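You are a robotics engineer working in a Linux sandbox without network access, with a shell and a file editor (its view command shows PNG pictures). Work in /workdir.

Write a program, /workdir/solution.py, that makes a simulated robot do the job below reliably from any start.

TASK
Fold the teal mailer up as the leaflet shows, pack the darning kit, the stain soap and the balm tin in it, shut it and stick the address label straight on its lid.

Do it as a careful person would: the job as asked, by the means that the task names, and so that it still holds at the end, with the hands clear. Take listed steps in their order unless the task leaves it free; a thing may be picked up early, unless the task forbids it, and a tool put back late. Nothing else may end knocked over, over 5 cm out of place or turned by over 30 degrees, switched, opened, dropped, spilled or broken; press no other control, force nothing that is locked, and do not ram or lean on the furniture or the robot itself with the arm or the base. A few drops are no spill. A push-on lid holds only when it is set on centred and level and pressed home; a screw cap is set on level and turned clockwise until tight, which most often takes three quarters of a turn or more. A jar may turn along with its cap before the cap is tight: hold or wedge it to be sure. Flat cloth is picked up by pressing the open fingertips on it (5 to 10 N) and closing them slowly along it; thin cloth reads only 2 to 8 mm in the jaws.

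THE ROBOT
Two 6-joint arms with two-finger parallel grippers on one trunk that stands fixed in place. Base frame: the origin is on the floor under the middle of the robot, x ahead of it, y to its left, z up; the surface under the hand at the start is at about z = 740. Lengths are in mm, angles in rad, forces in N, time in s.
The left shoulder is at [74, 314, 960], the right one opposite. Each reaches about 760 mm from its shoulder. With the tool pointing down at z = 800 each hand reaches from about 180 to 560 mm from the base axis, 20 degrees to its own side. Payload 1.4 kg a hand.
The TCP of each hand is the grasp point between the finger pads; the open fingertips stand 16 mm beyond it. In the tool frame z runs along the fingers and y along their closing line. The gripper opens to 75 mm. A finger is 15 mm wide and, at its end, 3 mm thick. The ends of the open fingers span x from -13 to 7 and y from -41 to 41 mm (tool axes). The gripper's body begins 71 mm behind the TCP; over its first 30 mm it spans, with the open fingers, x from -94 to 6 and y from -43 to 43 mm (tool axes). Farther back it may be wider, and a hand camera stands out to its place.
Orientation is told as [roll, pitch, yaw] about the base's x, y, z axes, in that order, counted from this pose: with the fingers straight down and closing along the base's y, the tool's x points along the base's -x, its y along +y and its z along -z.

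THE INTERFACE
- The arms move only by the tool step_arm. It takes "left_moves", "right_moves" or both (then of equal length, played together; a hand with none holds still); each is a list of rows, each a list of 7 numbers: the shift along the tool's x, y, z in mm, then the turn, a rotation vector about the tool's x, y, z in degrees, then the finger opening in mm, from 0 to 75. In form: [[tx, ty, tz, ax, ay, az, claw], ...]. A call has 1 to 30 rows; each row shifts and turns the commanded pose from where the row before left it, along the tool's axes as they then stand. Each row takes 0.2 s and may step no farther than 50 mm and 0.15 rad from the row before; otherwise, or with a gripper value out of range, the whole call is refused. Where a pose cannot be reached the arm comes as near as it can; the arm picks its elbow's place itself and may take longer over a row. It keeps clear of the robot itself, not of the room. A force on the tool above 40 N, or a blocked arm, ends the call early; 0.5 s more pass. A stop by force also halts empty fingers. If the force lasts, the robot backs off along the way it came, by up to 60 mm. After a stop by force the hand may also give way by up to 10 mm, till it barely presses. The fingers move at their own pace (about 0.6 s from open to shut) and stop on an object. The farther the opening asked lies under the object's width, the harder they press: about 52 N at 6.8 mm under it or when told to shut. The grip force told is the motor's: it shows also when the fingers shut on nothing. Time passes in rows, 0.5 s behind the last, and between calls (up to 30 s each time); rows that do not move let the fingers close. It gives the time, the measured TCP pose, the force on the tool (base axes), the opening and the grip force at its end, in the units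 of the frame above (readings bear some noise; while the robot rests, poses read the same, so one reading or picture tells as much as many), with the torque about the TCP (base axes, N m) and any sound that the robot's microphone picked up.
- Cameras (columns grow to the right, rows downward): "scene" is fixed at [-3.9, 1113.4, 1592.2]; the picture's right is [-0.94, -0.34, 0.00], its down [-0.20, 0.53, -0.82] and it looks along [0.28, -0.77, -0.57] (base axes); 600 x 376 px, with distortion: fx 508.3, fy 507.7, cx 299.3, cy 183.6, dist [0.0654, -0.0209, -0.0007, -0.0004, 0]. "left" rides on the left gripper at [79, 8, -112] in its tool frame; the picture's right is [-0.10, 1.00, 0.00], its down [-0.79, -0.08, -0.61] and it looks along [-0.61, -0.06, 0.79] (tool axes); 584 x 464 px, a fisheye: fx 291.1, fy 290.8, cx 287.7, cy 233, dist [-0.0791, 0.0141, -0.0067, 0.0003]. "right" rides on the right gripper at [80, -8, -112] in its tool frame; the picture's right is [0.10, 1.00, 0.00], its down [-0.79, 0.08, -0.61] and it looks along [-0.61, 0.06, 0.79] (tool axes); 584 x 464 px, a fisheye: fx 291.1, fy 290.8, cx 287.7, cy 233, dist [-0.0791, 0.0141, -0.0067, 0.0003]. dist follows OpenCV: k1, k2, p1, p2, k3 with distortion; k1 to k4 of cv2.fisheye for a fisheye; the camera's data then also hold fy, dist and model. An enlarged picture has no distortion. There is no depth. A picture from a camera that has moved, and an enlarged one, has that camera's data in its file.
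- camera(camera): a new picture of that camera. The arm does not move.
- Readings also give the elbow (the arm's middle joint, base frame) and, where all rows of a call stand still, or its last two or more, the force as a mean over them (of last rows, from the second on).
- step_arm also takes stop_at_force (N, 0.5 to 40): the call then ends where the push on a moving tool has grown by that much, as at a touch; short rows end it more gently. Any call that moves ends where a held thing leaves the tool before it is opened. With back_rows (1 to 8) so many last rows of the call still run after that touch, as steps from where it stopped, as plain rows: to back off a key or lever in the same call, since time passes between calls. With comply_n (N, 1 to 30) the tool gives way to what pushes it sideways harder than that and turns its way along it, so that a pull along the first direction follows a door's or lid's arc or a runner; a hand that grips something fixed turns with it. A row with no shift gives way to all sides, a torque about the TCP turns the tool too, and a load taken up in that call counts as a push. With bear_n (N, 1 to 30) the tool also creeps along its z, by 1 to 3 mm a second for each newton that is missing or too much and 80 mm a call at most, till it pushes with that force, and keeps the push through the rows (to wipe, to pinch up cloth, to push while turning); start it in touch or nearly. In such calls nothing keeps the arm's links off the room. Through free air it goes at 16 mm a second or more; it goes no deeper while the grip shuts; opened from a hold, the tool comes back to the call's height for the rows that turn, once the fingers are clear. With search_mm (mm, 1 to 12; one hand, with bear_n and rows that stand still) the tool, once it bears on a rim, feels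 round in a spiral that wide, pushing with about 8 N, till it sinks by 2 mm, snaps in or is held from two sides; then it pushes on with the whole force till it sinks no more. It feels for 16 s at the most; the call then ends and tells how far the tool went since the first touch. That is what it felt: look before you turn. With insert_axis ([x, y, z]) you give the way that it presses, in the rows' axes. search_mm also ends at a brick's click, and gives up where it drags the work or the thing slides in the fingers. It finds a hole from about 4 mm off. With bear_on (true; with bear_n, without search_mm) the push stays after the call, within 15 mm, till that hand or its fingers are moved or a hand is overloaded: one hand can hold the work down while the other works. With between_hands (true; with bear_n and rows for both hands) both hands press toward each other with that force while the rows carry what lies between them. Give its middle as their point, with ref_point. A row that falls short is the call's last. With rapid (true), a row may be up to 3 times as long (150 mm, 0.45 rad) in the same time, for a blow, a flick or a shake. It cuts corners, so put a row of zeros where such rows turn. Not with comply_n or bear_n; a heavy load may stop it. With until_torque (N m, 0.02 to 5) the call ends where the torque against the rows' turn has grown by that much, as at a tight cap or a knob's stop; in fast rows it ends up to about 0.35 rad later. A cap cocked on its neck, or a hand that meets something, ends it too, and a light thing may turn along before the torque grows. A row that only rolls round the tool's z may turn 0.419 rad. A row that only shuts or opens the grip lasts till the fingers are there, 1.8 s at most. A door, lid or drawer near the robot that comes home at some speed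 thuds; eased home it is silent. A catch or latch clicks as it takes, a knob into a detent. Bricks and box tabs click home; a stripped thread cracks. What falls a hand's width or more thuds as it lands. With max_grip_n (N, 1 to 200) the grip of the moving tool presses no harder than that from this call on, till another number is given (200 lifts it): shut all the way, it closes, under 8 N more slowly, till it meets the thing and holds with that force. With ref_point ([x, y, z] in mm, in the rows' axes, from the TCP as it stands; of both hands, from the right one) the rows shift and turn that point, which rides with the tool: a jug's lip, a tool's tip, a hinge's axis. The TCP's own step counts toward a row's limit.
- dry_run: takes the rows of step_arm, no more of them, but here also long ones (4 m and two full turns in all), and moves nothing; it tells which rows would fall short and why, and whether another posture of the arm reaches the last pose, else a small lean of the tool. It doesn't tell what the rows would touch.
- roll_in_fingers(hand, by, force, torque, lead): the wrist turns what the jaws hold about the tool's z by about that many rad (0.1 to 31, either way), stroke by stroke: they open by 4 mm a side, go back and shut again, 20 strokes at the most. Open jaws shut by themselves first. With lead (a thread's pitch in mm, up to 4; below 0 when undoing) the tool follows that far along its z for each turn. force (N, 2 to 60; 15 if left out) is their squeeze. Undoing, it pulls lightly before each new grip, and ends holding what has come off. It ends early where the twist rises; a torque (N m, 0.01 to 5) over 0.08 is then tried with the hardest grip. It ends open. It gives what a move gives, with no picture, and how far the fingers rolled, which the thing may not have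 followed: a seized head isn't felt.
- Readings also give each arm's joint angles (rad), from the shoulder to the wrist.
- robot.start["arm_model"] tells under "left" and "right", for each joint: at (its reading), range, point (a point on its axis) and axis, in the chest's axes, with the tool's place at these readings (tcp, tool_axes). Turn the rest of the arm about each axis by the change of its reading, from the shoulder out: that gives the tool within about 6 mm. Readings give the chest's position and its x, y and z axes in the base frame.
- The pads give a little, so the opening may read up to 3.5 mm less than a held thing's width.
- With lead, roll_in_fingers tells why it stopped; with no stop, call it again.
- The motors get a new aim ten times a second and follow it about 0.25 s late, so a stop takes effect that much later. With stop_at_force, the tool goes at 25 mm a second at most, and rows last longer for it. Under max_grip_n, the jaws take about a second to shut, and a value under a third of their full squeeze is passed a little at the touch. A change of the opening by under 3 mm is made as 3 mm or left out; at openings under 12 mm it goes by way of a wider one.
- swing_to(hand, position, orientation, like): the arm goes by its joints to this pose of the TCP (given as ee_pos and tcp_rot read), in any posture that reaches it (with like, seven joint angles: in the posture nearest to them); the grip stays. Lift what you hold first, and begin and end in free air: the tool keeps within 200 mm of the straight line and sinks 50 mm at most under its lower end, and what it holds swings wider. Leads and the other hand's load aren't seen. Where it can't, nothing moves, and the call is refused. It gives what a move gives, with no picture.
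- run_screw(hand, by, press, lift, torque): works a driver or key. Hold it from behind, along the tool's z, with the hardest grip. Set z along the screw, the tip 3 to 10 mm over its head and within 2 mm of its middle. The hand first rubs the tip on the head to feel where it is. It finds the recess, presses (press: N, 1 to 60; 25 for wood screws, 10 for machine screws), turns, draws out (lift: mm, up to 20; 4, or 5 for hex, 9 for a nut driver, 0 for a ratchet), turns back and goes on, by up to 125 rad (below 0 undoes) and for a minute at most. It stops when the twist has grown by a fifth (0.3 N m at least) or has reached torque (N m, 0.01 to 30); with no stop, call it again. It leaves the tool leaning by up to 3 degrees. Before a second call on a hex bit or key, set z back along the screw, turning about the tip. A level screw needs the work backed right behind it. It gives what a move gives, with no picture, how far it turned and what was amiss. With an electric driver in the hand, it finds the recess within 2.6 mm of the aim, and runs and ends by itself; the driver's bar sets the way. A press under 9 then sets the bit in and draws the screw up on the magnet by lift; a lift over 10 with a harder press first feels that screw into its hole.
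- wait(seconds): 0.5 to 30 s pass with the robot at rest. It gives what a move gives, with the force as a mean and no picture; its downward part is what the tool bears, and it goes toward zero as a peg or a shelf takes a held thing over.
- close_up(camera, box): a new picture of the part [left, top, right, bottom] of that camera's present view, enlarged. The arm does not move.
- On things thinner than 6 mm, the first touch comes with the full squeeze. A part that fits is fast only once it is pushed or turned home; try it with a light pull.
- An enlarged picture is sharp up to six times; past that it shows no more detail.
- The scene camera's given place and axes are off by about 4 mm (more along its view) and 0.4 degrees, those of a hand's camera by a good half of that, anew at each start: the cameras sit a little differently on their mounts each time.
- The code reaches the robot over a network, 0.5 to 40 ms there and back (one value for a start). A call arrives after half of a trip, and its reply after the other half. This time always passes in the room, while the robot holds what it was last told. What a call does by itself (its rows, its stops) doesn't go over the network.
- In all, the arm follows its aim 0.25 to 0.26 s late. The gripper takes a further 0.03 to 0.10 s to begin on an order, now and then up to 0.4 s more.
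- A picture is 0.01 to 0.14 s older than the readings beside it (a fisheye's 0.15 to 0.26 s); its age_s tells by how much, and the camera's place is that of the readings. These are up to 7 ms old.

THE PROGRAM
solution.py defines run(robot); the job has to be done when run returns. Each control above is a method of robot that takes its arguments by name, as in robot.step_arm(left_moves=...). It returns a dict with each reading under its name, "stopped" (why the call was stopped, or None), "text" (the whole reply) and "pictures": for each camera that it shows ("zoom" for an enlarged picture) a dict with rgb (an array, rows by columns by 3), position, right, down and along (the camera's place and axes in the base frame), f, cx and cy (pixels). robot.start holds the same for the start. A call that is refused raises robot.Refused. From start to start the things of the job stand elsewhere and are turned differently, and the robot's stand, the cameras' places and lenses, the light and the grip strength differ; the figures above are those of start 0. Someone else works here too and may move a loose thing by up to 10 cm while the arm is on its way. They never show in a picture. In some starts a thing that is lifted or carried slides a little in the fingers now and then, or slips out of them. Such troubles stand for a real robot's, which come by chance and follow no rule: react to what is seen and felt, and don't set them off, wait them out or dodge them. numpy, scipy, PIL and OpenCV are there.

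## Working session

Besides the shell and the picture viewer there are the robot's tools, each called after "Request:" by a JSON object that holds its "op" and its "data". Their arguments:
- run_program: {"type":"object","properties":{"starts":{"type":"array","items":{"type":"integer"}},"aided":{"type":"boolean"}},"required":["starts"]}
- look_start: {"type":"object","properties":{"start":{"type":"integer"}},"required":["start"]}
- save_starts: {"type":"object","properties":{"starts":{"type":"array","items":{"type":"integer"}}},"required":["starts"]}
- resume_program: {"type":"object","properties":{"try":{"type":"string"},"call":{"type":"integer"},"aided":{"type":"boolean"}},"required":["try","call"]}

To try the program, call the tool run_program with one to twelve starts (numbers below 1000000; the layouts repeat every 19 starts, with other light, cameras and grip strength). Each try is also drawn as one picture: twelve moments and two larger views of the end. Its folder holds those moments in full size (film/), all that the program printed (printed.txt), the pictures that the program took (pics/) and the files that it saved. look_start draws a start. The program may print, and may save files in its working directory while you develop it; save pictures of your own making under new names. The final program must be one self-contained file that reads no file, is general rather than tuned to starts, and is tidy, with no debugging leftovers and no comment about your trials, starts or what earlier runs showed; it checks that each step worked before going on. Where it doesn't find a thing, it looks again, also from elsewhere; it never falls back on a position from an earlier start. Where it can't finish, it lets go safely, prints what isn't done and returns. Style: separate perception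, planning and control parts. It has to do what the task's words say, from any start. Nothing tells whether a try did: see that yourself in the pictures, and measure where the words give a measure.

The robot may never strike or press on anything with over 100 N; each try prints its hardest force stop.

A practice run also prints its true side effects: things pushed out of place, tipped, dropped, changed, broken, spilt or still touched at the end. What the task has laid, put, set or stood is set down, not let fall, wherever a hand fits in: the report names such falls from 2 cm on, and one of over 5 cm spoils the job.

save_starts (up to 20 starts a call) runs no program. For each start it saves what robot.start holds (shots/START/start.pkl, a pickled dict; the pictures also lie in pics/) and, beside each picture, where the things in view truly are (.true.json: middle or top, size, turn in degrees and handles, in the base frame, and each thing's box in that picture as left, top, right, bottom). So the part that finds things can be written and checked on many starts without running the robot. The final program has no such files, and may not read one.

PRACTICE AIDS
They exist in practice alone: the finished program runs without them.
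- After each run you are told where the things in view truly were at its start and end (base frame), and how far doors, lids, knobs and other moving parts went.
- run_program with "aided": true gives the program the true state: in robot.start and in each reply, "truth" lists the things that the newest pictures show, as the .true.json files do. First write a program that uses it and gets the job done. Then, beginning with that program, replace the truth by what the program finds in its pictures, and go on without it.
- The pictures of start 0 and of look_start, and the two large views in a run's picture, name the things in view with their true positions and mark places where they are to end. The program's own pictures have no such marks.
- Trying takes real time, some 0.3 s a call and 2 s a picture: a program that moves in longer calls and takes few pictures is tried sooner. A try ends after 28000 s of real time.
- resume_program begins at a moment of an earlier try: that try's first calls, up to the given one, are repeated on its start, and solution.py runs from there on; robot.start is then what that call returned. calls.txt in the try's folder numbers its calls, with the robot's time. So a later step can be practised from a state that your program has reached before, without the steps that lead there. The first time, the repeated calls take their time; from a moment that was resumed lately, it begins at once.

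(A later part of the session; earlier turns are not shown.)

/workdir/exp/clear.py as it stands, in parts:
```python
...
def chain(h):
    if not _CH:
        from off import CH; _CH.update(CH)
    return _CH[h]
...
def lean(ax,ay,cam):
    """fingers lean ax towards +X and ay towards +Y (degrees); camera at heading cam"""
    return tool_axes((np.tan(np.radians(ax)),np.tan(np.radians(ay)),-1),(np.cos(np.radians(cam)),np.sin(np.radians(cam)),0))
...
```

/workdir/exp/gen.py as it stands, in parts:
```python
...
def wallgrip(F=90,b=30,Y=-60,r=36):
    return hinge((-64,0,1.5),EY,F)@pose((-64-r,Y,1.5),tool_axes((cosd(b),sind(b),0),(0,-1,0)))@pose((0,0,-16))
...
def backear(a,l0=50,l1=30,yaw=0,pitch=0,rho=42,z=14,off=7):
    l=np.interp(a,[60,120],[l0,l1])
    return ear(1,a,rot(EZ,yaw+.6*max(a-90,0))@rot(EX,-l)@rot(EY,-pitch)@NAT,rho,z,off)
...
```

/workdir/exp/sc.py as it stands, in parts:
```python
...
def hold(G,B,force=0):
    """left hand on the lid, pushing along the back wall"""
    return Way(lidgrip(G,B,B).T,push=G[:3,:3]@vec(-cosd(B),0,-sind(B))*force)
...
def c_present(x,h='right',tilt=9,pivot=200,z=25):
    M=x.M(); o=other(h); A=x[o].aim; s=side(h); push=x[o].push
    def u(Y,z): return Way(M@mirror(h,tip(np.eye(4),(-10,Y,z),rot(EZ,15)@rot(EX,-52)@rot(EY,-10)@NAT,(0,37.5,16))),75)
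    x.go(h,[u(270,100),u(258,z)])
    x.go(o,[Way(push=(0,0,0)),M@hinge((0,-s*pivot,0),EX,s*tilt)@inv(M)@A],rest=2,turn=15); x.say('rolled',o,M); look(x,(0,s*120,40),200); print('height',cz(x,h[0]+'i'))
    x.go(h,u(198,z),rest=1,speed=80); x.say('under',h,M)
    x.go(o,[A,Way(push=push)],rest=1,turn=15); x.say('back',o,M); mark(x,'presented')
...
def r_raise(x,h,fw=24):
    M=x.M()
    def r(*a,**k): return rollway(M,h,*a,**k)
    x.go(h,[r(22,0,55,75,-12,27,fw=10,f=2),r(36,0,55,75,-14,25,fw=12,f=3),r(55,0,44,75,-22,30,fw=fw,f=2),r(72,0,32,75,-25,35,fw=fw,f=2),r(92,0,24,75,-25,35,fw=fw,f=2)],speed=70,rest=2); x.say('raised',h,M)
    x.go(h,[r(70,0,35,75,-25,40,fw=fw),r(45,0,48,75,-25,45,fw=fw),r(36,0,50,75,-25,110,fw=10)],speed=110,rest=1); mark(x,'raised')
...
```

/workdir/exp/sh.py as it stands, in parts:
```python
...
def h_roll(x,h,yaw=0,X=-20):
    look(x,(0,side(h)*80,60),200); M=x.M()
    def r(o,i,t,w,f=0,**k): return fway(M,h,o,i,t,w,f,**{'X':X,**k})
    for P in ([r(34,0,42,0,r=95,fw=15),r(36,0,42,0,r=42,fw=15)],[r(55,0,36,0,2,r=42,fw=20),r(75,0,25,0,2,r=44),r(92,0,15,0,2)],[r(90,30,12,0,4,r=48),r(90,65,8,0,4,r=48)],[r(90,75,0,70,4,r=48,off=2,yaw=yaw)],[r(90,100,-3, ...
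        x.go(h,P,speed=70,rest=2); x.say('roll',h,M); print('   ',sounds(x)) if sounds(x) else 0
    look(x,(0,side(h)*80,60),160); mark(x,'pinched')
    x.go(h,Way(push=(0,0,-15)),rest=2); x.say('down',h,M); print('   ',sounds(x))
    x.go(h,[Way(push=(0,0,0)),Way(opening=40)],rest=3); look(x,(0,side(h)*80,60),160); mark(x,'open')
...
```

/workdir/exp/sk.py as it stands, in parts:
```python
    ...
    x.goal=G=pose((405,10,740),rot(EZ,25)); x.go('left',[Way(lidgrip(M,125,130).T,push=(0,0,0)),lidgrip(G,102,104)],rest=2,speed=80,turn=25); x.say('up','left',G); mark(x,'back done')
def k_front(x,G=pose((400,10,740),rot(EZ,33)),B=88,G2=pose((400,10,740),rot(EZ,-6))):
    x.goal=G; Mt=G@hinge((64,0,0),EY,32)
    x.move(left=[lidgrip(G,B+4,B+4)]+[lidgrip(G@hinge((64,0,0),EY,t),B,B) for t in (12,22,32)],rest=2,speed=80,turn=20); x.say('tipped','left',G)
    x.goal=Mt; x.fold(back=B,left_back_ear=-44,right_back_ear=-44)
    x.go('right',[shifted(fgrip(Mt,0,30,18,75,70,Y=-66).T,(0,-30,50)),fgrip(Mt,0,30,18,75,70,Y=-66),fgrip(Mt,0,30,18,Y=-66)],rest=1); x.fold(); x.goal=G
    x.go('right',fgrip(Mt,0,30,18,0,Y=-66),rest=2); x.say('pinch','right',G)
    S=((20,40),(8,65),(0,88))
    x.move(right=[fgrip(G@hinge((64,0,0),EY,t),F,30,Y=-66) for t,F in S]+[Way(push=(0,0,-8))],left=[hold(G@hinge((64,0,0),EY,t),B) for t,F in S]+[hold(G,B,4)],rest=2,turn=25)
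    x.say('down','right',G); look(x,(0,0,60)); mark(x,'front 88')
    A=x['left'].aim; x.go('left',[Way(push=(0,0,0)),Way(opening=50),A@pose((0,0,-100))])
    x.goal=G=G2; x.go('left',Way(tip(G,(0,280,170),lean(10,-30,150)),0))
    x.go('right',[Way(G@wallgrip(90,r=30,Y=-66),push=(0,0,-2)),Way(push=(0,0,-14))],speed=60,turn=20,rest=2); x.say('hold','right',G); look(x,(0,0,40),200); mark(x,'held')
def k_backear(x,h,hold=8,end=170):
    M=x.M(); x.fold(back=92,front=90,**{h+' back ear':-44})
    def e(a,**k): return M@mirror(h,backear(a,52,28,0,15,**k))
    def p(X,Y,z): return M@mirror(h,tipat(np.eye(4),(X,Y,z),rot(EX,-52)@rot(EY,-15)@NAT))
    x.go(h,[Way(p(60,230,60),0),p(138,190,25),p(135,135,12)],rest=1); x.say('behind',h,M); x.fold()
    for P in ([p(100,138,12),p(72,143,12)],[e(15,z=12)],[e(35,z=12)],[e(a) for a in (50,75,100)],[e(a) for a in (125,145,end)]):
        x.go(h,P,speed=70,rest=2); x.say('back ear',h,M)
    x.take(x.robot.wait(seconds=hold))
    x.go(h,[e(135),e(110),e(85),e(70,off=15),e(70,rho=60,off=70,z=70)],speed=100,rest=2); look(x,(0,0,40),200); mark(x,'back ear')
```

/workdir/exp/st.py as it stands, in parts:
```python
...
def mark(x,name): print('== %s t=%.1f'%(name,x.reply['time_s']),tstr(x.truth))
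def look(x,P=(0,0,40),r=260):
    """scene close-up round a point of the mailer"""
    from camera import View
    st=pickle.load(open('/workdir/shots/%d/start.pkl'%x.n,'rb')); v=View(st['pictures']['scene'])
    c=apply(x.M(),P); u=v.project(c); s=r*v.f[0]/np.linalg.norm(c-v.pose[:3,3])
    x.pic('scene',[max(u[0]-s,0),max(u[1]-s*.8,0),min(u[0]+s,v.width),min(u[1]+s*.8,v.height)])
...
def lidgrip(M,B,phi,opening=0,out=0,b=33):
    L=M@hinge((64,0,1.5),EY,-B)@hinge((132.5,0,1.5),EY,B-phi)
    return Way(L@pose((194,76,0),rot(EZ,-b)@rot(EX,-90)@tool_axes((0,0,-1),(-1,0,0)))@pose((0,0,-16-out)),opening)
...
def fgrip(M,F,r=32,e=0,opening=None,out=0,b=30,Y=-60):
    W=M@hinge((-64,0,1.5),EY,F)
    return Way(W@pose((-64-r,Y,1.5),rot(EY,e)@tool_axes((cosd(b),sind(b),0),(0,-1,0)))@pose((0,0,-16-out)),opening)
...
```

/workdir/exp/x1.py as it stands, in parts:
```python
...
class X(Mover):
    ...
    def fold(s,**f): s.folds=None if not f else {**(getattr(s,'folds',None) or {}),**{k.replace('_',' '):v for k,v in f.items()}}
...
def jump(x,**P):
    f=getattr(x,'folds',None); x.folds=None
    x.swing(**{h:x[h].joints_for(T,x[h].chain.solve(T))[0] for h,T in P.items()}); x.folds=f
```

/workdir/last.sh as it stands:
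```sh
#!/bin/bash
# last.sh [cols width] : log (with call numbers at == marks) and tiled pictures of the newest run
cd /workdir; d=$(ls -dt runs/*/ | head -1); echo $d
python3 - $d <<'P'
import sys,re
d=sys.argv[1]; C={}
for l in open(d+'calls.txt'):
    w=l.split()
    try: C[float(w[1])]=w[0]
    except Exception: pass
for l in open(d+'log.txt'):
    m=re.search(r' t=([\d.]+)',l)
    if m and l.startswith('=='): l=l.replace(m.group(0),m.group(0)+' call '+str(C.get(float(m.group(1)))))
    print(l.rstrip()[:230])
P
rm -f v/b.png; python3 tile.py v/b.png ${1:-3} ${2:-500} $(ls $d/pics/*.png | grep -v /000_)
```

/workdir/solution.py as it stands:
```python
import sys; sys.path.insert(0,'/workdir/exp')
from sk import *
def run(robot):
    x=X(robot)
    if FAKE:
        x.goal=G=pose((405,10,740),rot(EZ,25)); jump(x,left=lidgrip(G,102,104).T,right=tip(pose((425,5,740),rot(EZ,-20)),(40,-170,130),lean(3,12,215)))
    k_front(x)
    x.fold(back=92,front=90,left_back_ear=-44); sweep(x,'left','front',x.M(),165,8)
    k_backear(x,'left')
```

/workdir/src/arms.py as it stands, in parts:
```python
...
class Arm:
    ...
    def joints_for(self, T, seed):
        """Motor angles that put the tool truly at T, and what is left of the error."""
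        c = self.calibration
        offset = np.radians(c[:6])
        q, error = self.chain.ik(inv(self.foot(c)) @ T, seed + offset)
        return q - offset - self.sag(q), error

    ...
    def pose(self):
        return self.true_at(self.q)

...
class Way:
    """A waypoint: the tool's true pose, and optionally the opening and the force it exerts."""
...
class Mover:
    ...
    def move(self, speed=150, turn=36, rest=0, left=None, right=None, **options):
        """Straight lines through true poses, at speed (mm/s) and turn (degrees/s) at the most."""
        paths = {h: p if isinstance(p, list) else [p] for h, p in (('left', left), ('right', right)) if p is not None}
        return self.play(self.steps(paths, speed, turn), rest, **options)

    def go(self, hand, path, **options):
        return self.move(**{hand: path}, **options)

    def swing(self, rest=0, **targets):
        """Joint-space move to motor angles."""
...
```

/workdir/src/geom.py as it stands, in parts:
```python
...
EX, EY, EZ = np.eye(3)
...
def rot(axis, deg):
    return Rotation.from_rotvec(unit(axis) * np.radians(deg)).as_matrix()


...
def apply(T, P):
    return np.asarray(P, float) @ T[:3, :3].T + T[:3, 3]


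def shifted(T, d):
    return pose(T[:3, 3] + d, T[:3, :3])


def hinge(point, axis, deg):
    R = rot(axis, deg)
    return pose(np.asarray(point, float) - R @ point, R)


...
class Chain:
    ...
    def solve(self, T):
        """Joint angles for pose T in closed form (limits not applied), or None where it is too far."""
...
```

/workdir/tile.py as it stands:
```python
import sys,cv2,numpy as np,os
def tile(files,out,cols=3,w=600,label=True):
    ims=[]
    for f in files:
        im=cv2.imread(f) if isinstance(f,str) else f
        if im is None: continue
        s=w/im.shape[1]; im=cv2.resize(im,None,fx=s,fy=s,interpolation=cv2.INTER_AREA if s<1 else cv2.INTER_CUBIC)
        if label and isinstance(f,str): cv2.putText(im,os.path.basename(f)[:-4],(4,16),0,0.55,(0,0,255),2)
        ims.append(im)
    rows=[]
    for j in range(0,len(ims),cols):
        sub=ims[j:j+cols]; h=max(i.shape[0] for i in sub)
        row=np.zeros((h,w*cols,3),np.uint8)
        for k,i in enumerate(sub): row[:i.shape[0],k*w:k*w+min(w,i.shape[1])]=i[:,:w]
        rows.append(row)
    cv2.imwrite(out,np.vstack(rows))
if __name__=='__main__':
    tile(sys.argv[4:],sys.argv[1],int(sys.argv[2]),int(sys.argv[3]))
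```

```bash
cd /workdir && python3 - <<'E'
s=open('exp/sk.py').read()
s=s.replace("""    x.go('right',[shifted(fgrip(Mt,0,30,18,75,70,Y=-66).T,(0,-30,50)),fgrip(Mt,0,30,18,75,70,Y=-66),fgrip(Mt,0,30,18,Y=-66)],rest=1)""","""    to(x,right=fgrip(Mt,0,30,18,75,90,Y=-66).T)
    x.go('right',[fgrip(Mt,0,30,18,75,70,Y=-66),fgrip(Mt,0,30,18,Y=-66)],rest=1)""")
open('exp/sk.py','w').write(s)
E
cat >> exp/x1.py <<'E'
def to(x,rest=0,**P): x.swing(rest,**{h:x[h].joints_for(T,x[h].chain.solve(T))[0] for h,T in P.items()})
E
python3 fake.py
```

```text
[('k_front', 18)] {'left finger/lid': -3.0, 'left finger/tuck': -1.0, 'left finger/left wing': -3.0}
[('k_front', 19)] {'left finger/lid': -3.0, 'left finger/tuck': -1.0, 'left finger/left wing': -3.0}
[('sweep', 144)] {'right finger/front': -2.0}
[('k_backear', 31)] {'right finger/front': -2.0}
[('k_backear', 33)] {'arms cam-finger': 25.0}
ok 23 calls 51 s
```

Request:
{"op": "resume_program", "data": {"try": "057_start9", "call": 36, "aided": true}}

```text
start 9: the program crashed; ended at 119 s after 20 calls; force stops 0; side effects: none; picture: runs/058_start9/film.png
truly, at the start (base frame, mm): teal mailer middle [436.0, 37.0, 741.0], turned -104.0 degrees; darning kit middle [434.0, 381.0, 748.0], turned -53.0 degrees; teal mailer inside top [440.0, 36.0, 743.0], turned -104.0 degrees; stain soap middle [655.0, 276.0, 748.0], turned -172.0 degrees; balm tin middle [629.0, 367.0, 748.0], turned 85.0 degrees; address label middle [432.0, -355.0, 815.0], turned -90.0 degrees; teal mailer left front ear middle [373.0, 185.0, 741.0], turned to -0.0 degrees (shut 90.0, open 0.0); label feeder middle [470.0, -354.0, 777.0], turned -90.0 degrees; teal mailer left wall top middle [478.0, 207.0, 741.0], turned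 to 0.0 degrees (shut 90.0, open 0.0); teal mailer left inner wall middle [486.0, 243.0, 741.0], turned to 0.0 degrees (shut 90.0, open 0.0); teal mailer left outer wall middle [469.0, 171.0, 741.0], turned to 0.0 degrees (shut 90.0, open 0.0); teal mailer front wall middle [341.0, 60.0, 741.0], turned to 0.0 degrees (shut 90.0, open 0.0); teal mailer right inner wall middle [385.0, -168.0, 741.0], turned to 0.0 degrees (shut 90.0, open 0.0); teal mailer left back ear middle [560.0, 139.0, 741.0], turned to 0.0 degrees (shut 90.0, open 0.0); teal mailer right wall top middle [394.0, -133.0, 741.0], turned to 0.0 degrees (shut 90.0, open 0.0); teal mailer right front ear middle [311.0, -65.0, 741.0], turned to -0.0 degrees (shut 90.0, open 0.0)
truly, at the end (base frame, mm): teal mailer middle [422.0, 2.0, 742.0], turned -56.0 degrees; darning kit middle [434.0, 381.0, 748.0], turned -53.0 degrees; teal mailer inside top [426.0, 4.0, 743.0], turned -56.0 degrees; stain soap middle [655.0, 276.0, 748.0], turned -172.0 degrees; balm tin middle [629.0, 367.0, 748.0], turned 85.0 degrees; address label middle [432.0, -355.0, 815.0], turned -90.0 degrees; teal mailer front wall middle [341.0, -53.0, 742.0], turned to 1.0 degrees (shut 90.0, open 0.0); teal mailer left front ear middle [270.0, 55.0, 743.0], turned to 1.3 degrees (shut 90.0, open 0.0); teal mailer right front ear middle [414.0, -159.0, 743.0], turned to 0.9 degrees (shut 90.0, open 0.0); teal mailer left wall top middle [325.0, 147.0, 742.0], turned to 0.8 degrees (shut 90.0, open 0.0); teal mailer left outer wall middle [346.0, 116.0, 742.0], turned to 0.1 degrees (shut 90.0, open 0.0); teal mailer left inner wall middle [304.0, 178.0, 743.0], turned to 0.6 degrees (shut 90.0, open 0.0); teal mailer right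 outer wall middle [499.0, -112.0, 742.0], turned to -0.0 degrees (shut 90.0, open 0.0); teal mailer left lid wing middle [409.0, 134.0, 873.0], turned to 5.6 degrees (shut 90.0, open 0.0); teal mailer back wall middle [475.0, 38.0, 776.0], turned to 89.8 degrees (shut 90.0, open 0.0); teal mailer left back ear middle [424.0, 149.0, 774.0], turned to -42.7 degrees (shut 90.0, open 0.0)
truly, parts that move: teal mailer left front ear turns from 90 (shut) to 0 (open) degrees: -0 at the start, -0 to 1.3 on the way, 1.3 at the end; teal mailer left wall top turns from 90 (shut) to 0 (open) degrees: 0 at the start, 0 to 0.8 on the way, 0.8 at the end; teal mailer left inner wall turns from 90 (shut) to 0 (open) degrees: 0 at the start, 0 to 0.6 on the way, 0.6 at the end; teal mailer left outer wall turns from 90 (shut) to 0 (open) degrees: 0 at the start, 0 to 2.4 on the way, 0.1 at the end; teal mailer front wall turns from 90 (shut) to 0 (open) degrees: 0 at the start, 0 to 1.3 on the way, 1 at the end; teal mailer right inner wall turns from 90 (shut) to 0 (open) degrees: 0 at the start, 0 to 0.6 on the way, 0.3 at the end; teal mailer left back ear turns from 90 (shut) to 0 (open) degrees: 0 at the start, -77.6 to 0 on the way, -42.7 at the end; teal mailer right wall top turns from 90 (shut) to 0 (open) degrees: 0 at the start, 0 to 0.8 on the way, 0.4 at the end
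Traceback (most recent call last):
  File "solution.py", line 9, in run
    k_backear(x,'left')
    ~~~~~~~~~^^^^^^^^^^
  File "/workdir/exp/sk.py", line 33, in k_backear
    x.go(h,P,speed=70,rest=2); x.say('back ear',h,M)
    ~~~~^^^^^^^^^^^^^^^^^^^^^
  File "/workdir/src/arms.py", line 170, in go
    return self.move(**{hand: path}, **options)
           ~~~~~~~~~^^^^^^^^^^^^^^^^^^^^^^^^^^^
  File "/workdir/src/arms.py", line 167, in move
    return self.play(self.steps(paths, speed, turn), rest, **options)
                     ~~~~~~~~~~^^^^^^^^^^^^^^^^^^^^
  File "/workdir/src/arms.py", line 122, in steps
    raise Trouble(f'the {h} hand cannot reach {np.round(way.T[:3, 3])} {np.round(q[h], 2)}')
arms.Trouble: the left hand cannot reach [422.  76. 768.] [0.6 0.6 2.  0.2 2.  2.1]
```

```bash
cd /workdir && ./last.sh 2 500
```

```text
runs/058_start9/
tipped tip [147.7  68.  130.1] err [ 8.6 -7.6 21.3] F [-1.   0.5  4.7] w2.3 | [441.0, 2.0, 770.0] 34 t10 B=76.3 F=1.1 L=-8 lbe=-27.6 lo=0.8 lw=0.5 rfe=1.1 rt=0.8
pinch tip [-69.  -66.3  83.5] err [ 0.2 -0.3 -1.5] F [-1.2 -0.1  0.5] w0.0 | [441.0, 2.0, 770.0] 34 t10 B=76.3 F=1.1 L=-7.9 lbe=-27.8 lo=0.7 rfe=1.1 rt=0.8
down tip [-77.8 -72.2  13.9] err [-12.   -5.8 -17.4] F [0.1 0.  0.5] w0.0 | [422.0, 2.0, 746.0] 34 t2 B=89.8 F=1.1 L=-0.8 lbe=-42.7 lo=2.4 lw=0.6 rfe=1.1 rt=0.8
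== front 88 t=94.5 call 42 [422.0, 2.0, 746.0] 34 t2 B=89.8 F=1.1 L=-0.8 lbe=-42.7 lo=2.4 lw=0.6 rfe=1.1 rt=0.8
hold tip [ -90.6 -104.2    0.9] err [-25.5 -36.  -29.6] F [0.4 0.1 0.7] w0.0 | [422.0, 2.0, 742.0] 34 t0 B=89.8 F=1 lbe=-42.7 lfe=1.3 lt=0.8 lw=5.6 rfe=0.9 rt=0.4
== held t=102.3 call 46 [422.0, 2.0, 742.0] 34 t0 B=89.8 F=1 lbe=-42.7 lfe=1.3 lt=0.8 lw=5.6 rfe=0.9 rt=0.4
   STOP None ["left hand out of reach, approached as far as the arm can: row 13 (row 13: the arm would meet the robot's body; short by 16.0 mm and 0.0 rad)"]
   STOP None ["left hand out of reach, approached as far as the arm can: row 1 (row 1: the arm would meet the robot's body; short by 12.0 mm and 0.0 rad)"]
front ear tip [-130.2  153.6   66. ] err [-2.  -0.5  0.9] F [-0.2 -0.6  1.6] w0.0 | [422.0, 2.0, 742.0] 34 t0 B=89.8 F=1 lbe=-42.7 lfe=1.3 li=0.6 lt=0.8 lw=5.6 rfe=0.9
   STOP None ["left hand out of reach, approached as far as the arm can: row 1 (row 1: the arm would meet the robot's body; short by 19.0 mm and 0.0 rad)"]
== front ear t=115.5 call 51 [422.0, 2.0, 742.0] 34 t0 B=89.8 F=1 lbe=-42.7 lfe=1.3 li=0.6 lt=0.8 lw=5.6 rfe=0.9
   STOP None ["left hand out of reach, approached as far as the arm can: row 1 (row 1: the arm would meet the robot's body; short by 27.0 mm and 0.07 rad)"]
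behind tip [-130.1  153.9   65.7] err [-1.9 -0.2  0.6] F [-0.2 -0.3  1.5] w0.0 | [422.0, 2.0, 742.0] 34 t0 B=89.8 F=1 lbe=-42.7 lfe=1.3 li=0.6 lt=0.8 lw=5.6 rfe=0.9
   STOP None ["left hand out of reach, approached as far as the arm can: row 1 (row 1: the arm would meet the robot's body; short by 13.0 mm and 0.035 rad)"]
back ear tip [-130.1  153.9   65.7] err [-1.9 -0.2  0.6] F [ 0.1 -0.3  1. ] w0.0 | [422.0, 2.0, 742.0] 34 t0 B=89.8 F=1 lbe=-42.7 lfe=1.3 li=0.6 lt=0.8 lw=5.6 rfe=0.9
   STOP None ["left hand out of reach, approached as far as the arm can: row 1 (row 1: the arm would meet the robot's body; short by 14.0 mm and 0.035 rad)"]
back ear tip [-130.1  153.9   65.7] err [-1.9 -0.2  0.6] F [0.  0.4 1. ] w0.0 | [422.0, 2.0, 742.0] 34 t0 B=89.8 F=1 lbe=-42.7 lfe=1.3 li=0.6 lt=0.8 lw=5.6 rfe=0.9
   STOP None ["left hand out of reach, approached as far as the arm can: row 1 (row 1: the arm would meet the robot's body; short by 13.0 mm and 0.035 rad)"]
back ear tip [-130.1  153.9   65.7] err [-1.9 -0.2  0.6] F [ 0.5 -0.2  1.1] w0.0 | [422.0, 2.0, 742.0] 34 t0 B=89.8 F=1 lbe=-42.7 lfe=1.3 li=0.6 lt=0.8 lw=5.6 rfe=0.9
   STOP None ["left hand out of reach, approached as far as the arm can: row 1 (row 1: the arm would meet the robot's body; short by 12.0 mm and 0.035 rad)"]
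back ear tip [-130.1  153.9   65.7] err [-1.9 -0.2  0.6] F [0.4 0.1 1.2] w0.0 | [422.0, 2.0, 742.0] 34 t0 B=89.8 F=1 lbe=-42.7 lfe=1.3 li=0.6 lt=0.8 lw=5.6 rfe=0.9
```

View /workdir/v/b.png

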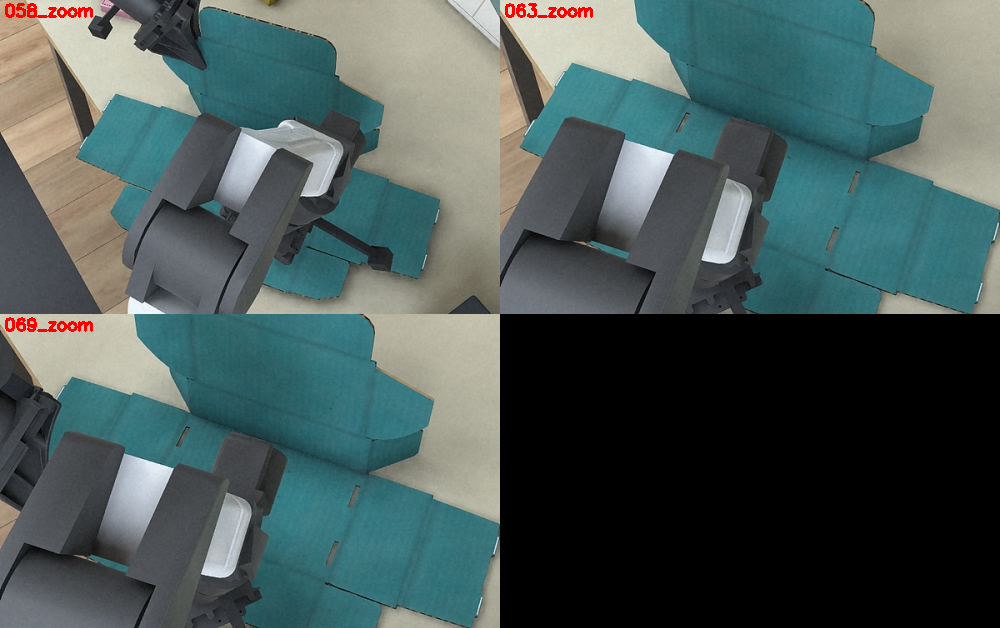

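```bash
cd /workdir && python3 - <<'E'
s=open('exp/sk.py').read()
a=s.index('def k_front'); b=s.index('def k_backear')
s=s[:a]+'''def centre(x,n):
    r=[t['centre'] for t in x.truth if SHORT.get(t['name'][12:],t['name'][12:])==n]
    return np.array(r[0],float) if r else None
def k_front(x,G=pose((400,10,740),rot(EZ,33)),B=88,G2=pose((400,10,740),rot(EZ,-6))):
    def Tp(G,t): return G@hinge((112,0,0),EY,t)
    x.goal=G
    x.move(left=[lidgrip(G,B+4,B+4)]+[lidgrip(Tp(G,t),B,B) for t in (12,26)],rest=2,speed=80,turn=20); x.say('tipped','left',G); look(x,(0,0,60))
    Mt=Tp(G,26)
    if not FAKE:
        t=[t for t in x.truth if t['name']=='teal mailer'][0]; Mt=pose(t['centre'],rot(EZ,t['yaw']+90)@rot(EY,t['tilt']))@pose((0,0,-1.5)); tilt=t['tilt']
        G=pose(apply(Mt,(112,0,0))*(1,1,0)+(0,0,740),rot(EZ,t['yaw']+90))@pose((-112,0,0))
    x.goal=Mt; x.fold(back=B,left_back_ear=-44,right_back_ear=-44)
    to(x,right=fgrip(Mt,0,30,22,75,90,Y=-66).T)
    x.go('right',[fgrip(Mt,0,30,22,75,70,Y=-66),fgrip(Mt,0,30,22,Y=-66)],rest=1); x.fold(); x.goal=G
    x.go('right',fgrip(Mt,0,30,22,0,Y=-66),rest=2); x.say('pinch','right',G)
    S=((16,40),(7,65),(0,88)); G1=pose((400,10,740),rot(EZ,33))
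    x.move(right=[fgrip(Tp(G,t),F,30,Y=-66) for t,F in S]+[Way(push=(0,0,-8))],left=[hold(Tp(G1,t),B) for t,F in S]+[hold(G1,B,4)],rest=2,turn=25)
    x.say('down','right',G); look(x,(0,0,60)); mark(x,'front 88')
    A=x['left'].aim; x.go('left',[Way(push=(0,0,0)),Way(opening=50),A@pose((0,0,-100))])
    x.goal=G=G2; x.go('left',Way(tip(G,(0,280,170),lean(10,-30,150)),0))
    x.go('right',[Way(G@wallgrip(90,r=30,Y=-66),push=(0,0,-2)),Way(push=(0,0,-14))],speed=60,turn=20,rest=2); x.say('hold','right',G); look(x,(0,0,40),200); mark(x,'held')
'''+s[b:]
open('exp/sk.py','w').write(s)
E
python3 fake.py
```

```text
[('k_front', 26)] {'left finger/lid': -3.0, 'left finger/tuck': -1.0, 'left finger/left wing': -3.0}
[('k_front', 27)] {'left finger/lid': -3.0, 'left finger/tuck': -1.0, 'left finger/left wing': -3.0}
[('sweep', 144)] {'right finger/front': -2.0}
[('k_backear', 39)] {'right finger/front': -2.0}
[('k_backear', 41)] {'arms cam-finger': 25.0}
ok 24 calls 51 s
```

Request:
{"op": "resume_program", "data": {"try": "057_start9", "call": 36, "aided": true}}

```text
start 9: the program crashed; ended at 87 s after 3 calls; force stops 0; side effects: care parcel lid is still touched; care parcel left dust is still touched; picture: runs/059_start9/film.png
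truly, at the start (base frame, mm): teal mailer middle [436.0, 37.0, 741.0], turned -104.0 degrees; darning kit middle [434.0, 381.0, 748.0], turned -53.0 degrees; teal mailer inside top [440.0, 36.0, 743.0], turned -104.0 degrees; stain soap middle [655.0, 276.0, 748.0], turned -172.0 degrees; balm tin middle [629.0, 367.0, 748.0], turned 85.0 degrees; address label middle [432.0, -355.0, 815.0], turned -90.0 degrees; teal mailer left front ear middle [373.0, 185.0, 741.0], turned to -0.0 degrees (shut 90.0, open 0.0); label feeder middle [470.0, -354.0, 777.0], turned -90.0 degrees; teal mailer left wall top middle [478.0, 207.0, 741.0], turned to 0.0 degrees (shut 90.0, open 0.0); teal mailer left inner wall middle [486.0, 243.0, 741.0], turned to 0.0 degrees (shut 90.0, open 0.0); teal mailer left outer wall middle [469.0, 171.0, 741.0], turned to 0.0 degrees (shut 90.0, open 0.0); teal mailer front wall middle [341.0, 60.0, 741.0], turned to 0.0 degrees (shut 90.0, open 0.0); teal mailer right inner wall middle [385.0, -168.0, 741.0], turned to 0.0 degrees (shut 90.0, open 0.0); teal mailer left back ear middle [560.0, 139.0, 741.0], turned to 0.0 degrees (shut 90.0, open 0.0); teal mailer right wall top middle [394.0, -133.0, 741.0], turned to 0.0 degrees (shut 90.0, open 0.0); teal mailer right front ear middle [311.0, -65.0, 741.0], turned to -0.0 degrees (shut 90.0, open 0.0)
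truly, at the end (base frame, mm): teal mailer middle [419.0, 7.0, 769.0], turned -56.0 degrees; darning kit middle [434.0, 381.0, 748.0], turned -53.0 degrees; teal mailer inside top [423.0, 9.0, 769.0], turned -56.0 degrees; balm tin middle [629.0, 367.0, 748.0], turned 85.0 degrees; address label middle [432.0, -355.0, 815.0], turned -90.0 degrees; teal mailer left lid wing middle [452.0, 173.0, 872.0], turned to 1.6 degrees (shut 90.0, open 0.0); teal mailer right front ear middle [411.0, -152.0, 791.0], turned to 1.1 degrees (shut 90.0, open 0.0); teal mailer lid middle [517.0, 75.0, 875.0], turned to -2.2 degrees (shut 90.0, open 0.0); teal mailer left back ear middle [431.0, 160.0, 775.0], turned to -42.6 degrees (shut 90.0, open 0.0); teal mailer tuck flap middle [550.0, 100.0, 958.0], turned to 0.0 degrees (shut 90.0, open 0.0); teal mailer front wall middle [339.0, -46.0, 787.0], turned to 1.1 degrees (shut 90.0, open 0.0); teal mailer back wall middle [483.0, 50.0, 788.0], turned to 76.2 degrees (shut 90.0, open 0.0); teal mailer left outer wall middle [343.0, 121.0, 765.0], turned to 0.7 degrees (shut 90.0, open 0.0); teal mailer right outer wall middle [496.0, -108.0, 772.0], turned to 0.0 degrees (shut 90.0, open 0.0); teal mailer left wall top middle [323.0, 152.0, 765.0], turned to 0.1 degrees (shut 90.0, open 0.0); teal mailer right wall top middle [516.0, -139.0, 773.0], turned to 0.8 degrees (shut 90.0, open 0.0)
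truly, parts that move: teal mailer left front ear turns from 90 (shut) to 0 (open) degrees: -0 at the start, -0 to -0 on the way, -0 at the end; teal mailer left wall top turns from 90 (shut) to 0 (open) degrees: 0 at the start, 0 to 0.1 on the way, 0.1 at the end; teal mailer left inner wall turns from 90 (shut) to 0 (open) degrees: 0 at the start, 0 to 0 on the way, 0 at the end; teal mailer left outer wall turns from 90 (shut) to 0 (open) degrees: 0 at the start, 0 to 1.4 on the way, 0.7 at the end; teal mailer front wall turns from 90 (shut) to 0 (open) degrees: 0 at the start, 0 to 1.1 on the way, 1.1 at the end; teal mailer right inner wall turns from 90 (shut) to 0 (open) degrees: 0 at the start, 0 to 0.6 on the way, 0.6 at the end; teal mailer left back ear turns from 90 (shut) to 0 (open) degrees: 0 at the start, -44.1 to 0 on the way, -42.6 at the end; teal mailer right wall top turns from 90 (shut) to 0 (open) degrees: 0 at the start, 0 to 0.8 on the way, 0.8 at the end
Traceback (most recent call last):
  File "solution.py", line 7, in run
    k_front(x)
    ~~~~~~~^^^
  File "/workdir/exp/sk.py", line 27, in k_front
    x.go('right',[fgrip(Mt,0,30,22,75,70,Y=-66),fgrip(Mt,0,30,22,Y=-66)],rest=1); x.fold(); x.goal=G
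    ~~~~^^^^^^^^^^^^^^^^^^^^^^^^^^^^^^^^^^^^^^^^^^^^^^^^^^^^^^^^^^^^^^^^^^^^^^^^
  File "/workdir/src/arms.py", line 170, in go
    return self.move(**{hand: path}, **options)
           ~~~~~~~~~^^^^^^^^^^^^^^^^^^^^^^^^^^^
  File "/workdir/src/arms.py", line 167, in move
    return self.play(self.steps(paths, speed, turn), rest, **options)
                     ~~~~~~~~~~^^^^^^^^^^^^^^^^^^^^
  File "/workdir/src/arms.py", line 122, in steps
    raise Trouble(f'the {h} hand cannot reach {np.round(way.T[:3, 3])} {np.round(q[h], 2)}')
arms.Trouble: the right hand cannot reach [ 347. -183.  833.] [ 0.   0.1  2.8 -0.4  0.6 -2.1]
```

```bash
cd /workdir && ./last.sh 3 450
```

```text
runs/059_start9/
tipped tip [132.5  76.7 134.3] err [ 0.4  0.7 -2. ] F [-2.3  1.1 -0.6] w2.3 | [419.0, 7.0, 769.0] 33 t11 B=76.2 L=-2.2 lbe=-42.6 lo=0.7 lw=1.9 rfe=1.1 ri=0.6 rt=0.8
   STOP None ['right hand out of reach, approached as far as the arm can: row 19 (row 19: joint 6 at its end (1 is at the shoulder); short by 6.0 mm and 0.07 rad)']
```

View /workdir/v/b.png

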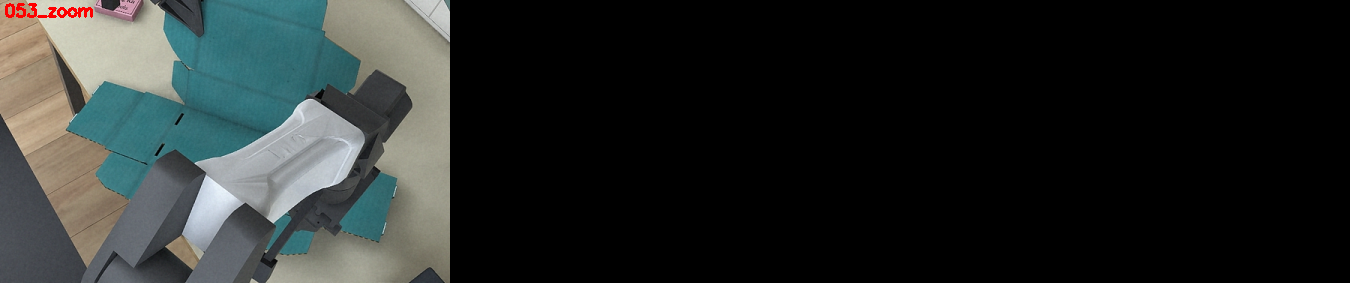

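```bash
cd /workdir && python3 - <<'E'
s=open('exp/sk.py').read()
s=s.replace("x.move(left=[lidgrip(G,B+4,B+4)]+[lidgrip(Tp(G,t),B,B) for t in (12,26)]","x.move(left=[lidgrip(G,B+4,B+4)]+[lidgrip(Tp(G,t),b,b) for t,b in ((10,80),(26,74))]")
s=s.replace("Mt=Tp(G,26)\n","Mt=Tp(G,26); tilt=26\n").replace("fgrip(Mt,0,30,22,","fgrip(Mt,0,30,50-tilt,")
s=s.replace("left=[hold(Tp(G1,t),B) for t,F in S]","left=[hold(Tp(G1,t),B-t/2) for t,F in S]")
open('exp/sk.py','w').write(s)
E
python3 fake.py
```

```text
[('sweep', 144)] {'right finger/front': -2.0}
[('k_backear', 39)] {'right finger/front': -2.0}
[('k_backear', 41)] {'arms cam-finger': 25.0}
ok 24 calls 52 s
```

Request:
{"op": "resume_program", "data": {"try": "057_start9", "call": 36, "aided": true}}

```text
start 9: the program ran to its end; ended at 152 s after 25 calls; force stops 0; side effects: care parcel front is still touched; picture: runs/060_start9/film.png
truly, at the start (base frame, mm): teal mailer middle [436.0, 37.0, 741.0], turned -104.0 degrees; darning kit middle [434.0, 381.0, 748.0], turned -53.0 degrees; teal mailer inside top [440.0, 36.0, 743.0], turned -104.0 degrees; stain soap middle [655.0, 276.0, 748.0], turned -172.0 degrees; balm tin middle [629.0, 367.0, 748.0], turned 85.0 degrees; address label middle [432.0, -355.0, 815.0], turned -90.0 degrees; teal mailer left front ear middle [373.0, 185.0, 741.0], turned to -0.0 degrees (shut 90.0, open 0.0); label feeder middle [470.0, -354.0, 777.0], turned -90.0 degrees; teal mailer left wall top middle [478.0, 207.0, 741.0], turned to 0.0 degrees (shut 90.0, open 0.0); teal mailer left inner wall middle [486.0, 243.0, 741.0], turned to 0.0 degrees (shut 90.0, open 0.0); teal mailer left outer wall middle [469.0, 171.0, 741.0], turned to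 0.0 degrees (shut 90.0, open 0.0); teal mailer front wall middle [341.0, 60.0, 741.0], turned to 0.0 degrees (shut 90.0, open 0.0); teal mailer right inner wall middle [385.0, -168.0, 741.0], turned to 0.0 degrees (shut 90.0, open 0.0); teal mailer left back ear middle [560.0, 139.0, 741.0], turned to 0.0 degrees (shut 90.0, open 0.0); teal mailer right wall top middle [394.0, -133.0, 741.0], turned to 0.0 degrees (shut 90.0, open 0.0); teal mailer right front ear middle [311.0, -65.0, 741.0], turned to -0.0 degrees (shut 90.0, open 0.0)
truly, at the end (base frame, mm): teal mailer middle [414.0, 3.0, 742.0], turned -99.0 degrees; darning kit middle [434.0, 381.0, 748.0], turned -53.0 degrees; teal mailer inside top [418.0, 2.0, 743.0], turned -99.0 degrees; stain soap middle [655.0, 276.0, 748.0], turned -172.0 degrees; balm tin middle [629.0, 367.0, 748.0], turned 85.0 degrees; address label middle [432.0, -355.0, 815.0], turned -90.0 degrees; teal mailer right front ear middle [330.0, -115.0, 774.0], turned to 1.1 degrees (shut 90.0, open 0.0); teal mailer front wall middle [349.0, 12.0, 775.0], turned to 87.0 degrees (shut 90.0, open 0.0); teal mailer left inner wall middle [445.0, 212.0, 742.0], turned to -0.0 degrees (shut 90.0, open 0.0); teal mailer left wall top middle [440.0, 175.0, 742.0], turned to 0.1 degrees (shut 90.0, open 0.0); teal mailer right outer wall middle [394.0, -133.0, 742.0], turned to 0.2 degrees (shut 90.0, open 0.0); teal mailer left outer wall middle [434.0, 138.0, 742.0], turned to 0.0 degrees (shut 90.0, open 0.0); teal mailer left back ear middle [471.0, 103.0, 778.0], turned to 73.2 degrees (shut 90.0, open 0.0); teal mailer left front ear middle [392.0, 109.0, 776.0], turned to 85.6 degrees (shut 90.0, open 0.0); teal mailer left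 lid wing middle [510.0, 106.0, 872.0], turned to 12.0 degrees (shut 90.0, open 0.0); teal mailer right wall top middle [388.0, -170.0, 742.0], turned to 0.7 degrees (shut 90.0, open 0.0)
truly, parts that move: teal mailer left front ear turns from 90 (shut) to 0 (open) degrees: -0 at the start, -0 to 154 on the way, 85.6 at the end; teal mailer left wall top turns from 90 (shut) to 0 (open) degrees: 0 at the start, 0 to 0.1 on the way, 0.1 at the end; teal mailer left inner wall turns from 90 (shut) to 0 (open) degrees: 0 at the start, 0 to 0 on the way, -0 at the end; teal mailer left outer wall turns from 90 (shut) to 0 (open) degrees: 0 at the start, 0 to 1.4 on the way, 0 at the end; teal mailer front wall turns from 90 (shut) to 0 (open) degrees: 0 at the start, 0 to 87.1 on the way, 87 at the end; teal mailer right inner wall turns from 90 (shut) to 0 (open) degrees: 0 at the start, 0 to 0.6 on the way, 0.6 at the end; teal mailer left back ear turns from 90 (shut) to 0 (open) degrees: 0 at the start, -44.1 to 124.4 on the way, 73.2 at the end; teal mailer right wall top turns from 90 (shut) to 0 (open) degrees: 0 at the start, 0 to 0.8 on the way, 0.7 at the end
```

```bash
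cd /workdir && ./last.sh 3 450
```

```text
runs/060_start9/
tipped tip [157.5  76.8 118.3] err [-0.3  0.8  0.4] F [-3.3  0.7  0.2] w2.3 | [422.0, 8.0, 782.0] 34 t23 B=76.2 F=1.1 L=-4.1 lbe=-27.6 lw=1.3 rfe=1.1 ri=0.6 rt=0.8
   STOP None ['right hand out of reach, approached as far as the arm can: row 17 (row 17: joint 6 at its end (1 is at the shoulder); short by 2.0 mm and 0.052 rad)']
pinch tip [-65.7 -65.3  89. ] err [10.8  0.6  9.8] F [-0.6  0.2  0.8] w4.7 | [424.0, 10.0, 783.0] 35 t26 B=79.7 F=15.4 L=-4.3 lbe=-27.2 lo=0.5 lw=0.4 rfe=1.1 rt=0.8
down tip [-56.5 -64.8  28.8] err [ 8.1  1.2 -2.7] F [-0.6 -0.3  4.9] w2.2 | [421.0, 10.0, 742.0] 35 t0 B=90.4 F=84.9 L=-1.6 lbe=-32.4 rbe=-35.1 rfe=1.1 rt=0.8
== front 88 t=100.5 call 43 [421.0, 10.0, 742.0] 35 t0 B=90.4 F=84.9 L=-1.6 lbe=-32.4 rbe=-35.1 rfe=1.1 rt=0.8
hold tip [-56.3 -67.9  27.6] err [ 7.2 -1.6 -3.7] F [ 0.8  1.1 12.2] w2.2 | [409.0, 9.0, 742.0] -5 t0 B=89 F=87 L=-0.6 lw=5.5 rbe=-35.2 rfe=1.1 ri=0.6 rt=0.7
== held t=108.5 call 47 [409.0, 9.0, 742.0] -5 t0 B=89 F=87 L=-0.6 lw=5.5 rbe=-35.2 rfe=1.1 ri=0.6 rt=0.7
front ear tip [-39.4  65.1  12. ] err [ 6.7  3.8 -1.9] F [ 3.6  1.5 -1.3] w0.0 | [410.0, 9.0, 742.0] -6 t0 B=89 F=86.9 lbe=-32.6 lfe=154 rfe=1.1 rt=0.7
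== front ear t=127.2 call 52 [410.0, 9.0, 741.0] -6 t0 F=86.9 lbe=-32.6 lfe=91.3 lw=5.5 rfe=1.1 rt=0.7
behind tip [132.3 134.8   6.8] err [-2.6 -0.2 -5.2] F [ 3.6  0.4 -1.3] w0.0 | [410.0, 9.0, 742.0] -6 t0 B=89 F=86.9 lbe=-32.6 lw=5.5 rfe=1.1 rt=0.7
back ear tip [ 74.2 143.8   9.5] err [ 2.1  0.7 -2.4] F [ 2.2  0.7 -0.7] w0.0 | [410.0, 9.0, 741.0] -6 t0 F=86.9 lbe=2.2 lfe=91.3 lw=5.5 rfe=1.1 rt=0.7
back ear tip [ 61.8 143.3   9.1] err [ 1.9  0.9 -2.9] F [ 3.8  0.7 -1.2] w0.0 | [410.0, 9.0, 742.0] -6 t0 F=86.9 lbe=14.4 lfe=91.3 lw=5.5 rfe=1.1 rt=0.7
back ear tip [ 49.2 140.4  10.1] err [ 3.4  1.9 -1.9] F [ 2.8  1.1 -1.4] w0.0 | [410.0, 9.0, 742.0] -6 t0 F=86.9 lbe=27.3 lfe=91.3 lw=5.5 rfe=1.1 rt=0.7
back ear tip [ 25.  108.3  10. ] err [ 3.4  8.5 -4. ] F [ 2.1  2.6 -0.8] w0.0 | [411.0, 8.0, 742.0] -6 t0 F=86.9 lbe=79 lfe=91.3 lw=8.7 rfe=1.1 rt=0.7
back ear tip [44.7 70.3  8.1] err [-4.9  9.9 -5.7] F [-2.6  2.  -0. ] w0.0 | [416.0, 1.0, 742.0] -10 t0 B=80.9 F=87.1 lbe=123.7 lfe=104.5 lw=12 rfe=1.1 rt=0.7
== back ear t=151.7 call 61 [414.0, 3.0, 742.0] -9 t0 F=87 lbe=73.2 lfe=85.6 lw=12 rfe=1.1 rt=0.7
```

View /workdir/v/b.png

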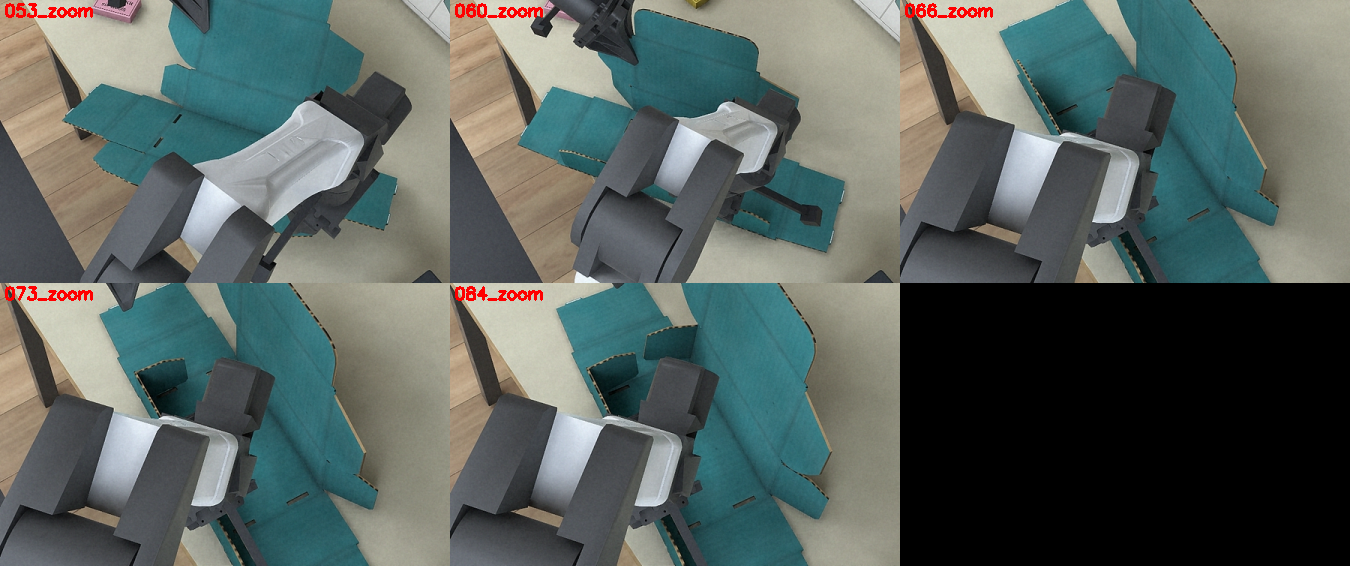

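```bash
cd /workdir; cat > solution.py <<'E'
import sys; sys.path.insert(0,'/workdir/exp')
from sk import *
def run(robot):
    x=X(robot); h='left'
    if FAKE:
        x.goal=G=pose((414,3,740),rot(EZ,-9)); jump(x,right=G@wallgrip(90,r=30,Y=-66),left=G@backear(70,52,28,0,15,rho=60,off=70,z=70))
    x.pic('scene',[200,150,400,330]); x.fold(back=88,front=88,left_front_ear=88,left_back_ear=75)
    c_present(x,h,11,159,33); x.fold(); r_raise(x,h); h_roll(x,h)
E
python3 fake.py
```

```text
ok 23 calls 37 s
```

Request:
{"op": "resume_program", "data": {"try": "060_start9", "call": 61, "aided": true}}

```text
start 9: the program ran to its end; ended at 188 s after 22 calls; force stops 0; side effects: care parcel front is still touched; picture: runs/061_start9/film.png
truly, at the start (base frame, mm): teal mailer middle [436.0, 37.0, 741.0], turned -104.0 degrees; darning kit middle [434.0, 381.0, 748.0], turned -53.0 degrees; teal mailer inside top [440.0, 36.0, 743.0], turned -104.0 degrees; stain soap middle [655.0, 276.0, 748.0], turned -172.0 degrees; balm tin middle [629.0, 367.0, 748.0], turned 85.0 degrees; address label middle [432.0, -355.0, 815.0], turned -90.0 degrees; teal mailer left front ear middle [373.0, 185.0, 741.0], turned to -0.0 degrees (shut 90.0, open 0.0); label feeder middle [470.0, -354.0, 777.0], turned -90.0 degrees; teal mailer left wall top middle [478.0, 207.0, 741.0], turned to 0.0 degrees (shut 90.0, open 0.0); teal mailer left inner wall middle [486.0, 243.0, 741.0], turned to 0.0 degrees (shut 90.0, open 0.0); teal mailer left outer wall middle [469.0, 171.0, 741.0], turned to 0.0 degrees (shut 90.0, open 0.0); teal mailer front wall middle [341.0, 60.0, 741.0], turned to 0.0 degrees (shut 90.0, open 0.0); teal mailer right inner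 wall middle [385.0, -168.0, 741.0], turned to 0.0 degrees (shut 90.0, open 0.0); teal mailer left back ear middle [560.0, 139.0, 741.0], turned to 0.0 degrees (shut 90.0, open 0.0); teal mailer right wall top middle [394.0, -133.0, 741.0], turned to 0.0 degrees (shut 90.0, open 0.0); teal mailer right front ear middle [311.0, -65.0, 741.0], turned to -0.0 degrees (shut 90.0, open 0.0)
truly, at the end (base frame, mm): teal mailer middle [405.0, 9.0, 741.0], turned -96.0 degrees; teal mailer inside top [409.0, 9.0, 743.0], turned -96.0 degrees; stain soap middle [655.0, 276.0, 748.0], turned -172.0 degrees; balm tin middle [629.0, 367.0, 748.0], turned 85.0 degrees; address label middle [432.0, -355.0, 815.0], turned -90.0 degrees; teal mailer left front ear middle [379.0, 113.0, 775.0], turned to 89.6 degrees (shut 90.0, open 0.0); teal mailer left outer wall middle [415.0, 112.0, 776.0], turned to 89.8 degrees (shut 90.0, open 0.0); teal mailer left inner wall middle [414.0, 105.0, 778.0], turned to 106.2 degrees (shut 90.0, open 0.0); teal mailer left wall top middle [415.0, 109.0, 811.0], turned to 72.9 degrees (shut 90.0, open 0.0); teal mailer right front ear middle [327.0, -112.0, 774.0], turned to 1.1 degrees (shut 90.0, open 0.0); teal mailer left back ear middle [453.0, 105.0, 776.0], turned to 89.6 degrees (shut 90.0, open 0.0); teal mailer front wall middle [340.0, 16.0, 775.0], turned to 87.7 degrees (shut 90.0, open 0.0); teal mailer right outer wall middle [391.0, -128.0, 742.0], turned to 0.6 degrees (shut 90.0, open 0.0); teal mailer right wall top middle [387.0, -165.0, 742.0], turned to 1.2 degrees (shut 90.0, open 0.0); teal mailer left lid wing middle [486.0, 118.0, 873.0], turned to 12.0 degrees (shut 90.0, open 0.0); teal mailer back wall middle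 [471.0, 2.0, 776.0], turned to 85.3 degrees (shut 90.0, open 0.0)
truly, parts that move: teal mailer left front ear turns from 90 (shut) to 0 (open) degrees: -0 at the start, -0 to 154 on the way, 89.6 at the end; teal mailer left wall top turns from 90 (shut) to 0 (open) degrees: 0 at the start, 0 to 91.5 on the way, 72.9 at the end; teal mailer left inner wall turns from 90 (shut) to 0 (open) degrees: 0 at the start, 0 to 108.1 on the way, 106.2 at the end; teal mailer left outer wall turns from 90 (shut) to 0 (open) degrees: 0 at the start, 0 to 90.4 on the way, 89.8 at the end; teal mailer front wall turns from 90 (shut) to 0 (open) degrees: 0 at the start, 0 to 88 on the way, 87.7 at the end; teal mailer right inner wall turns from 90 (shut) to 0 (open) degrees: 0 at the start, 0 to 3.2 on the way, 1.3 at the end; teal mailer left back ear turns from 90 (shut) to 0 (open) degrees: 0 at the start, -44.1 to 124.4 on the way, 89.6 at the end; teal mailer right wall top turns from 90 (shut) to 0 (open) degrees: 0 at the start, 0 to 4.8 on the way, 1.2 at the end
```

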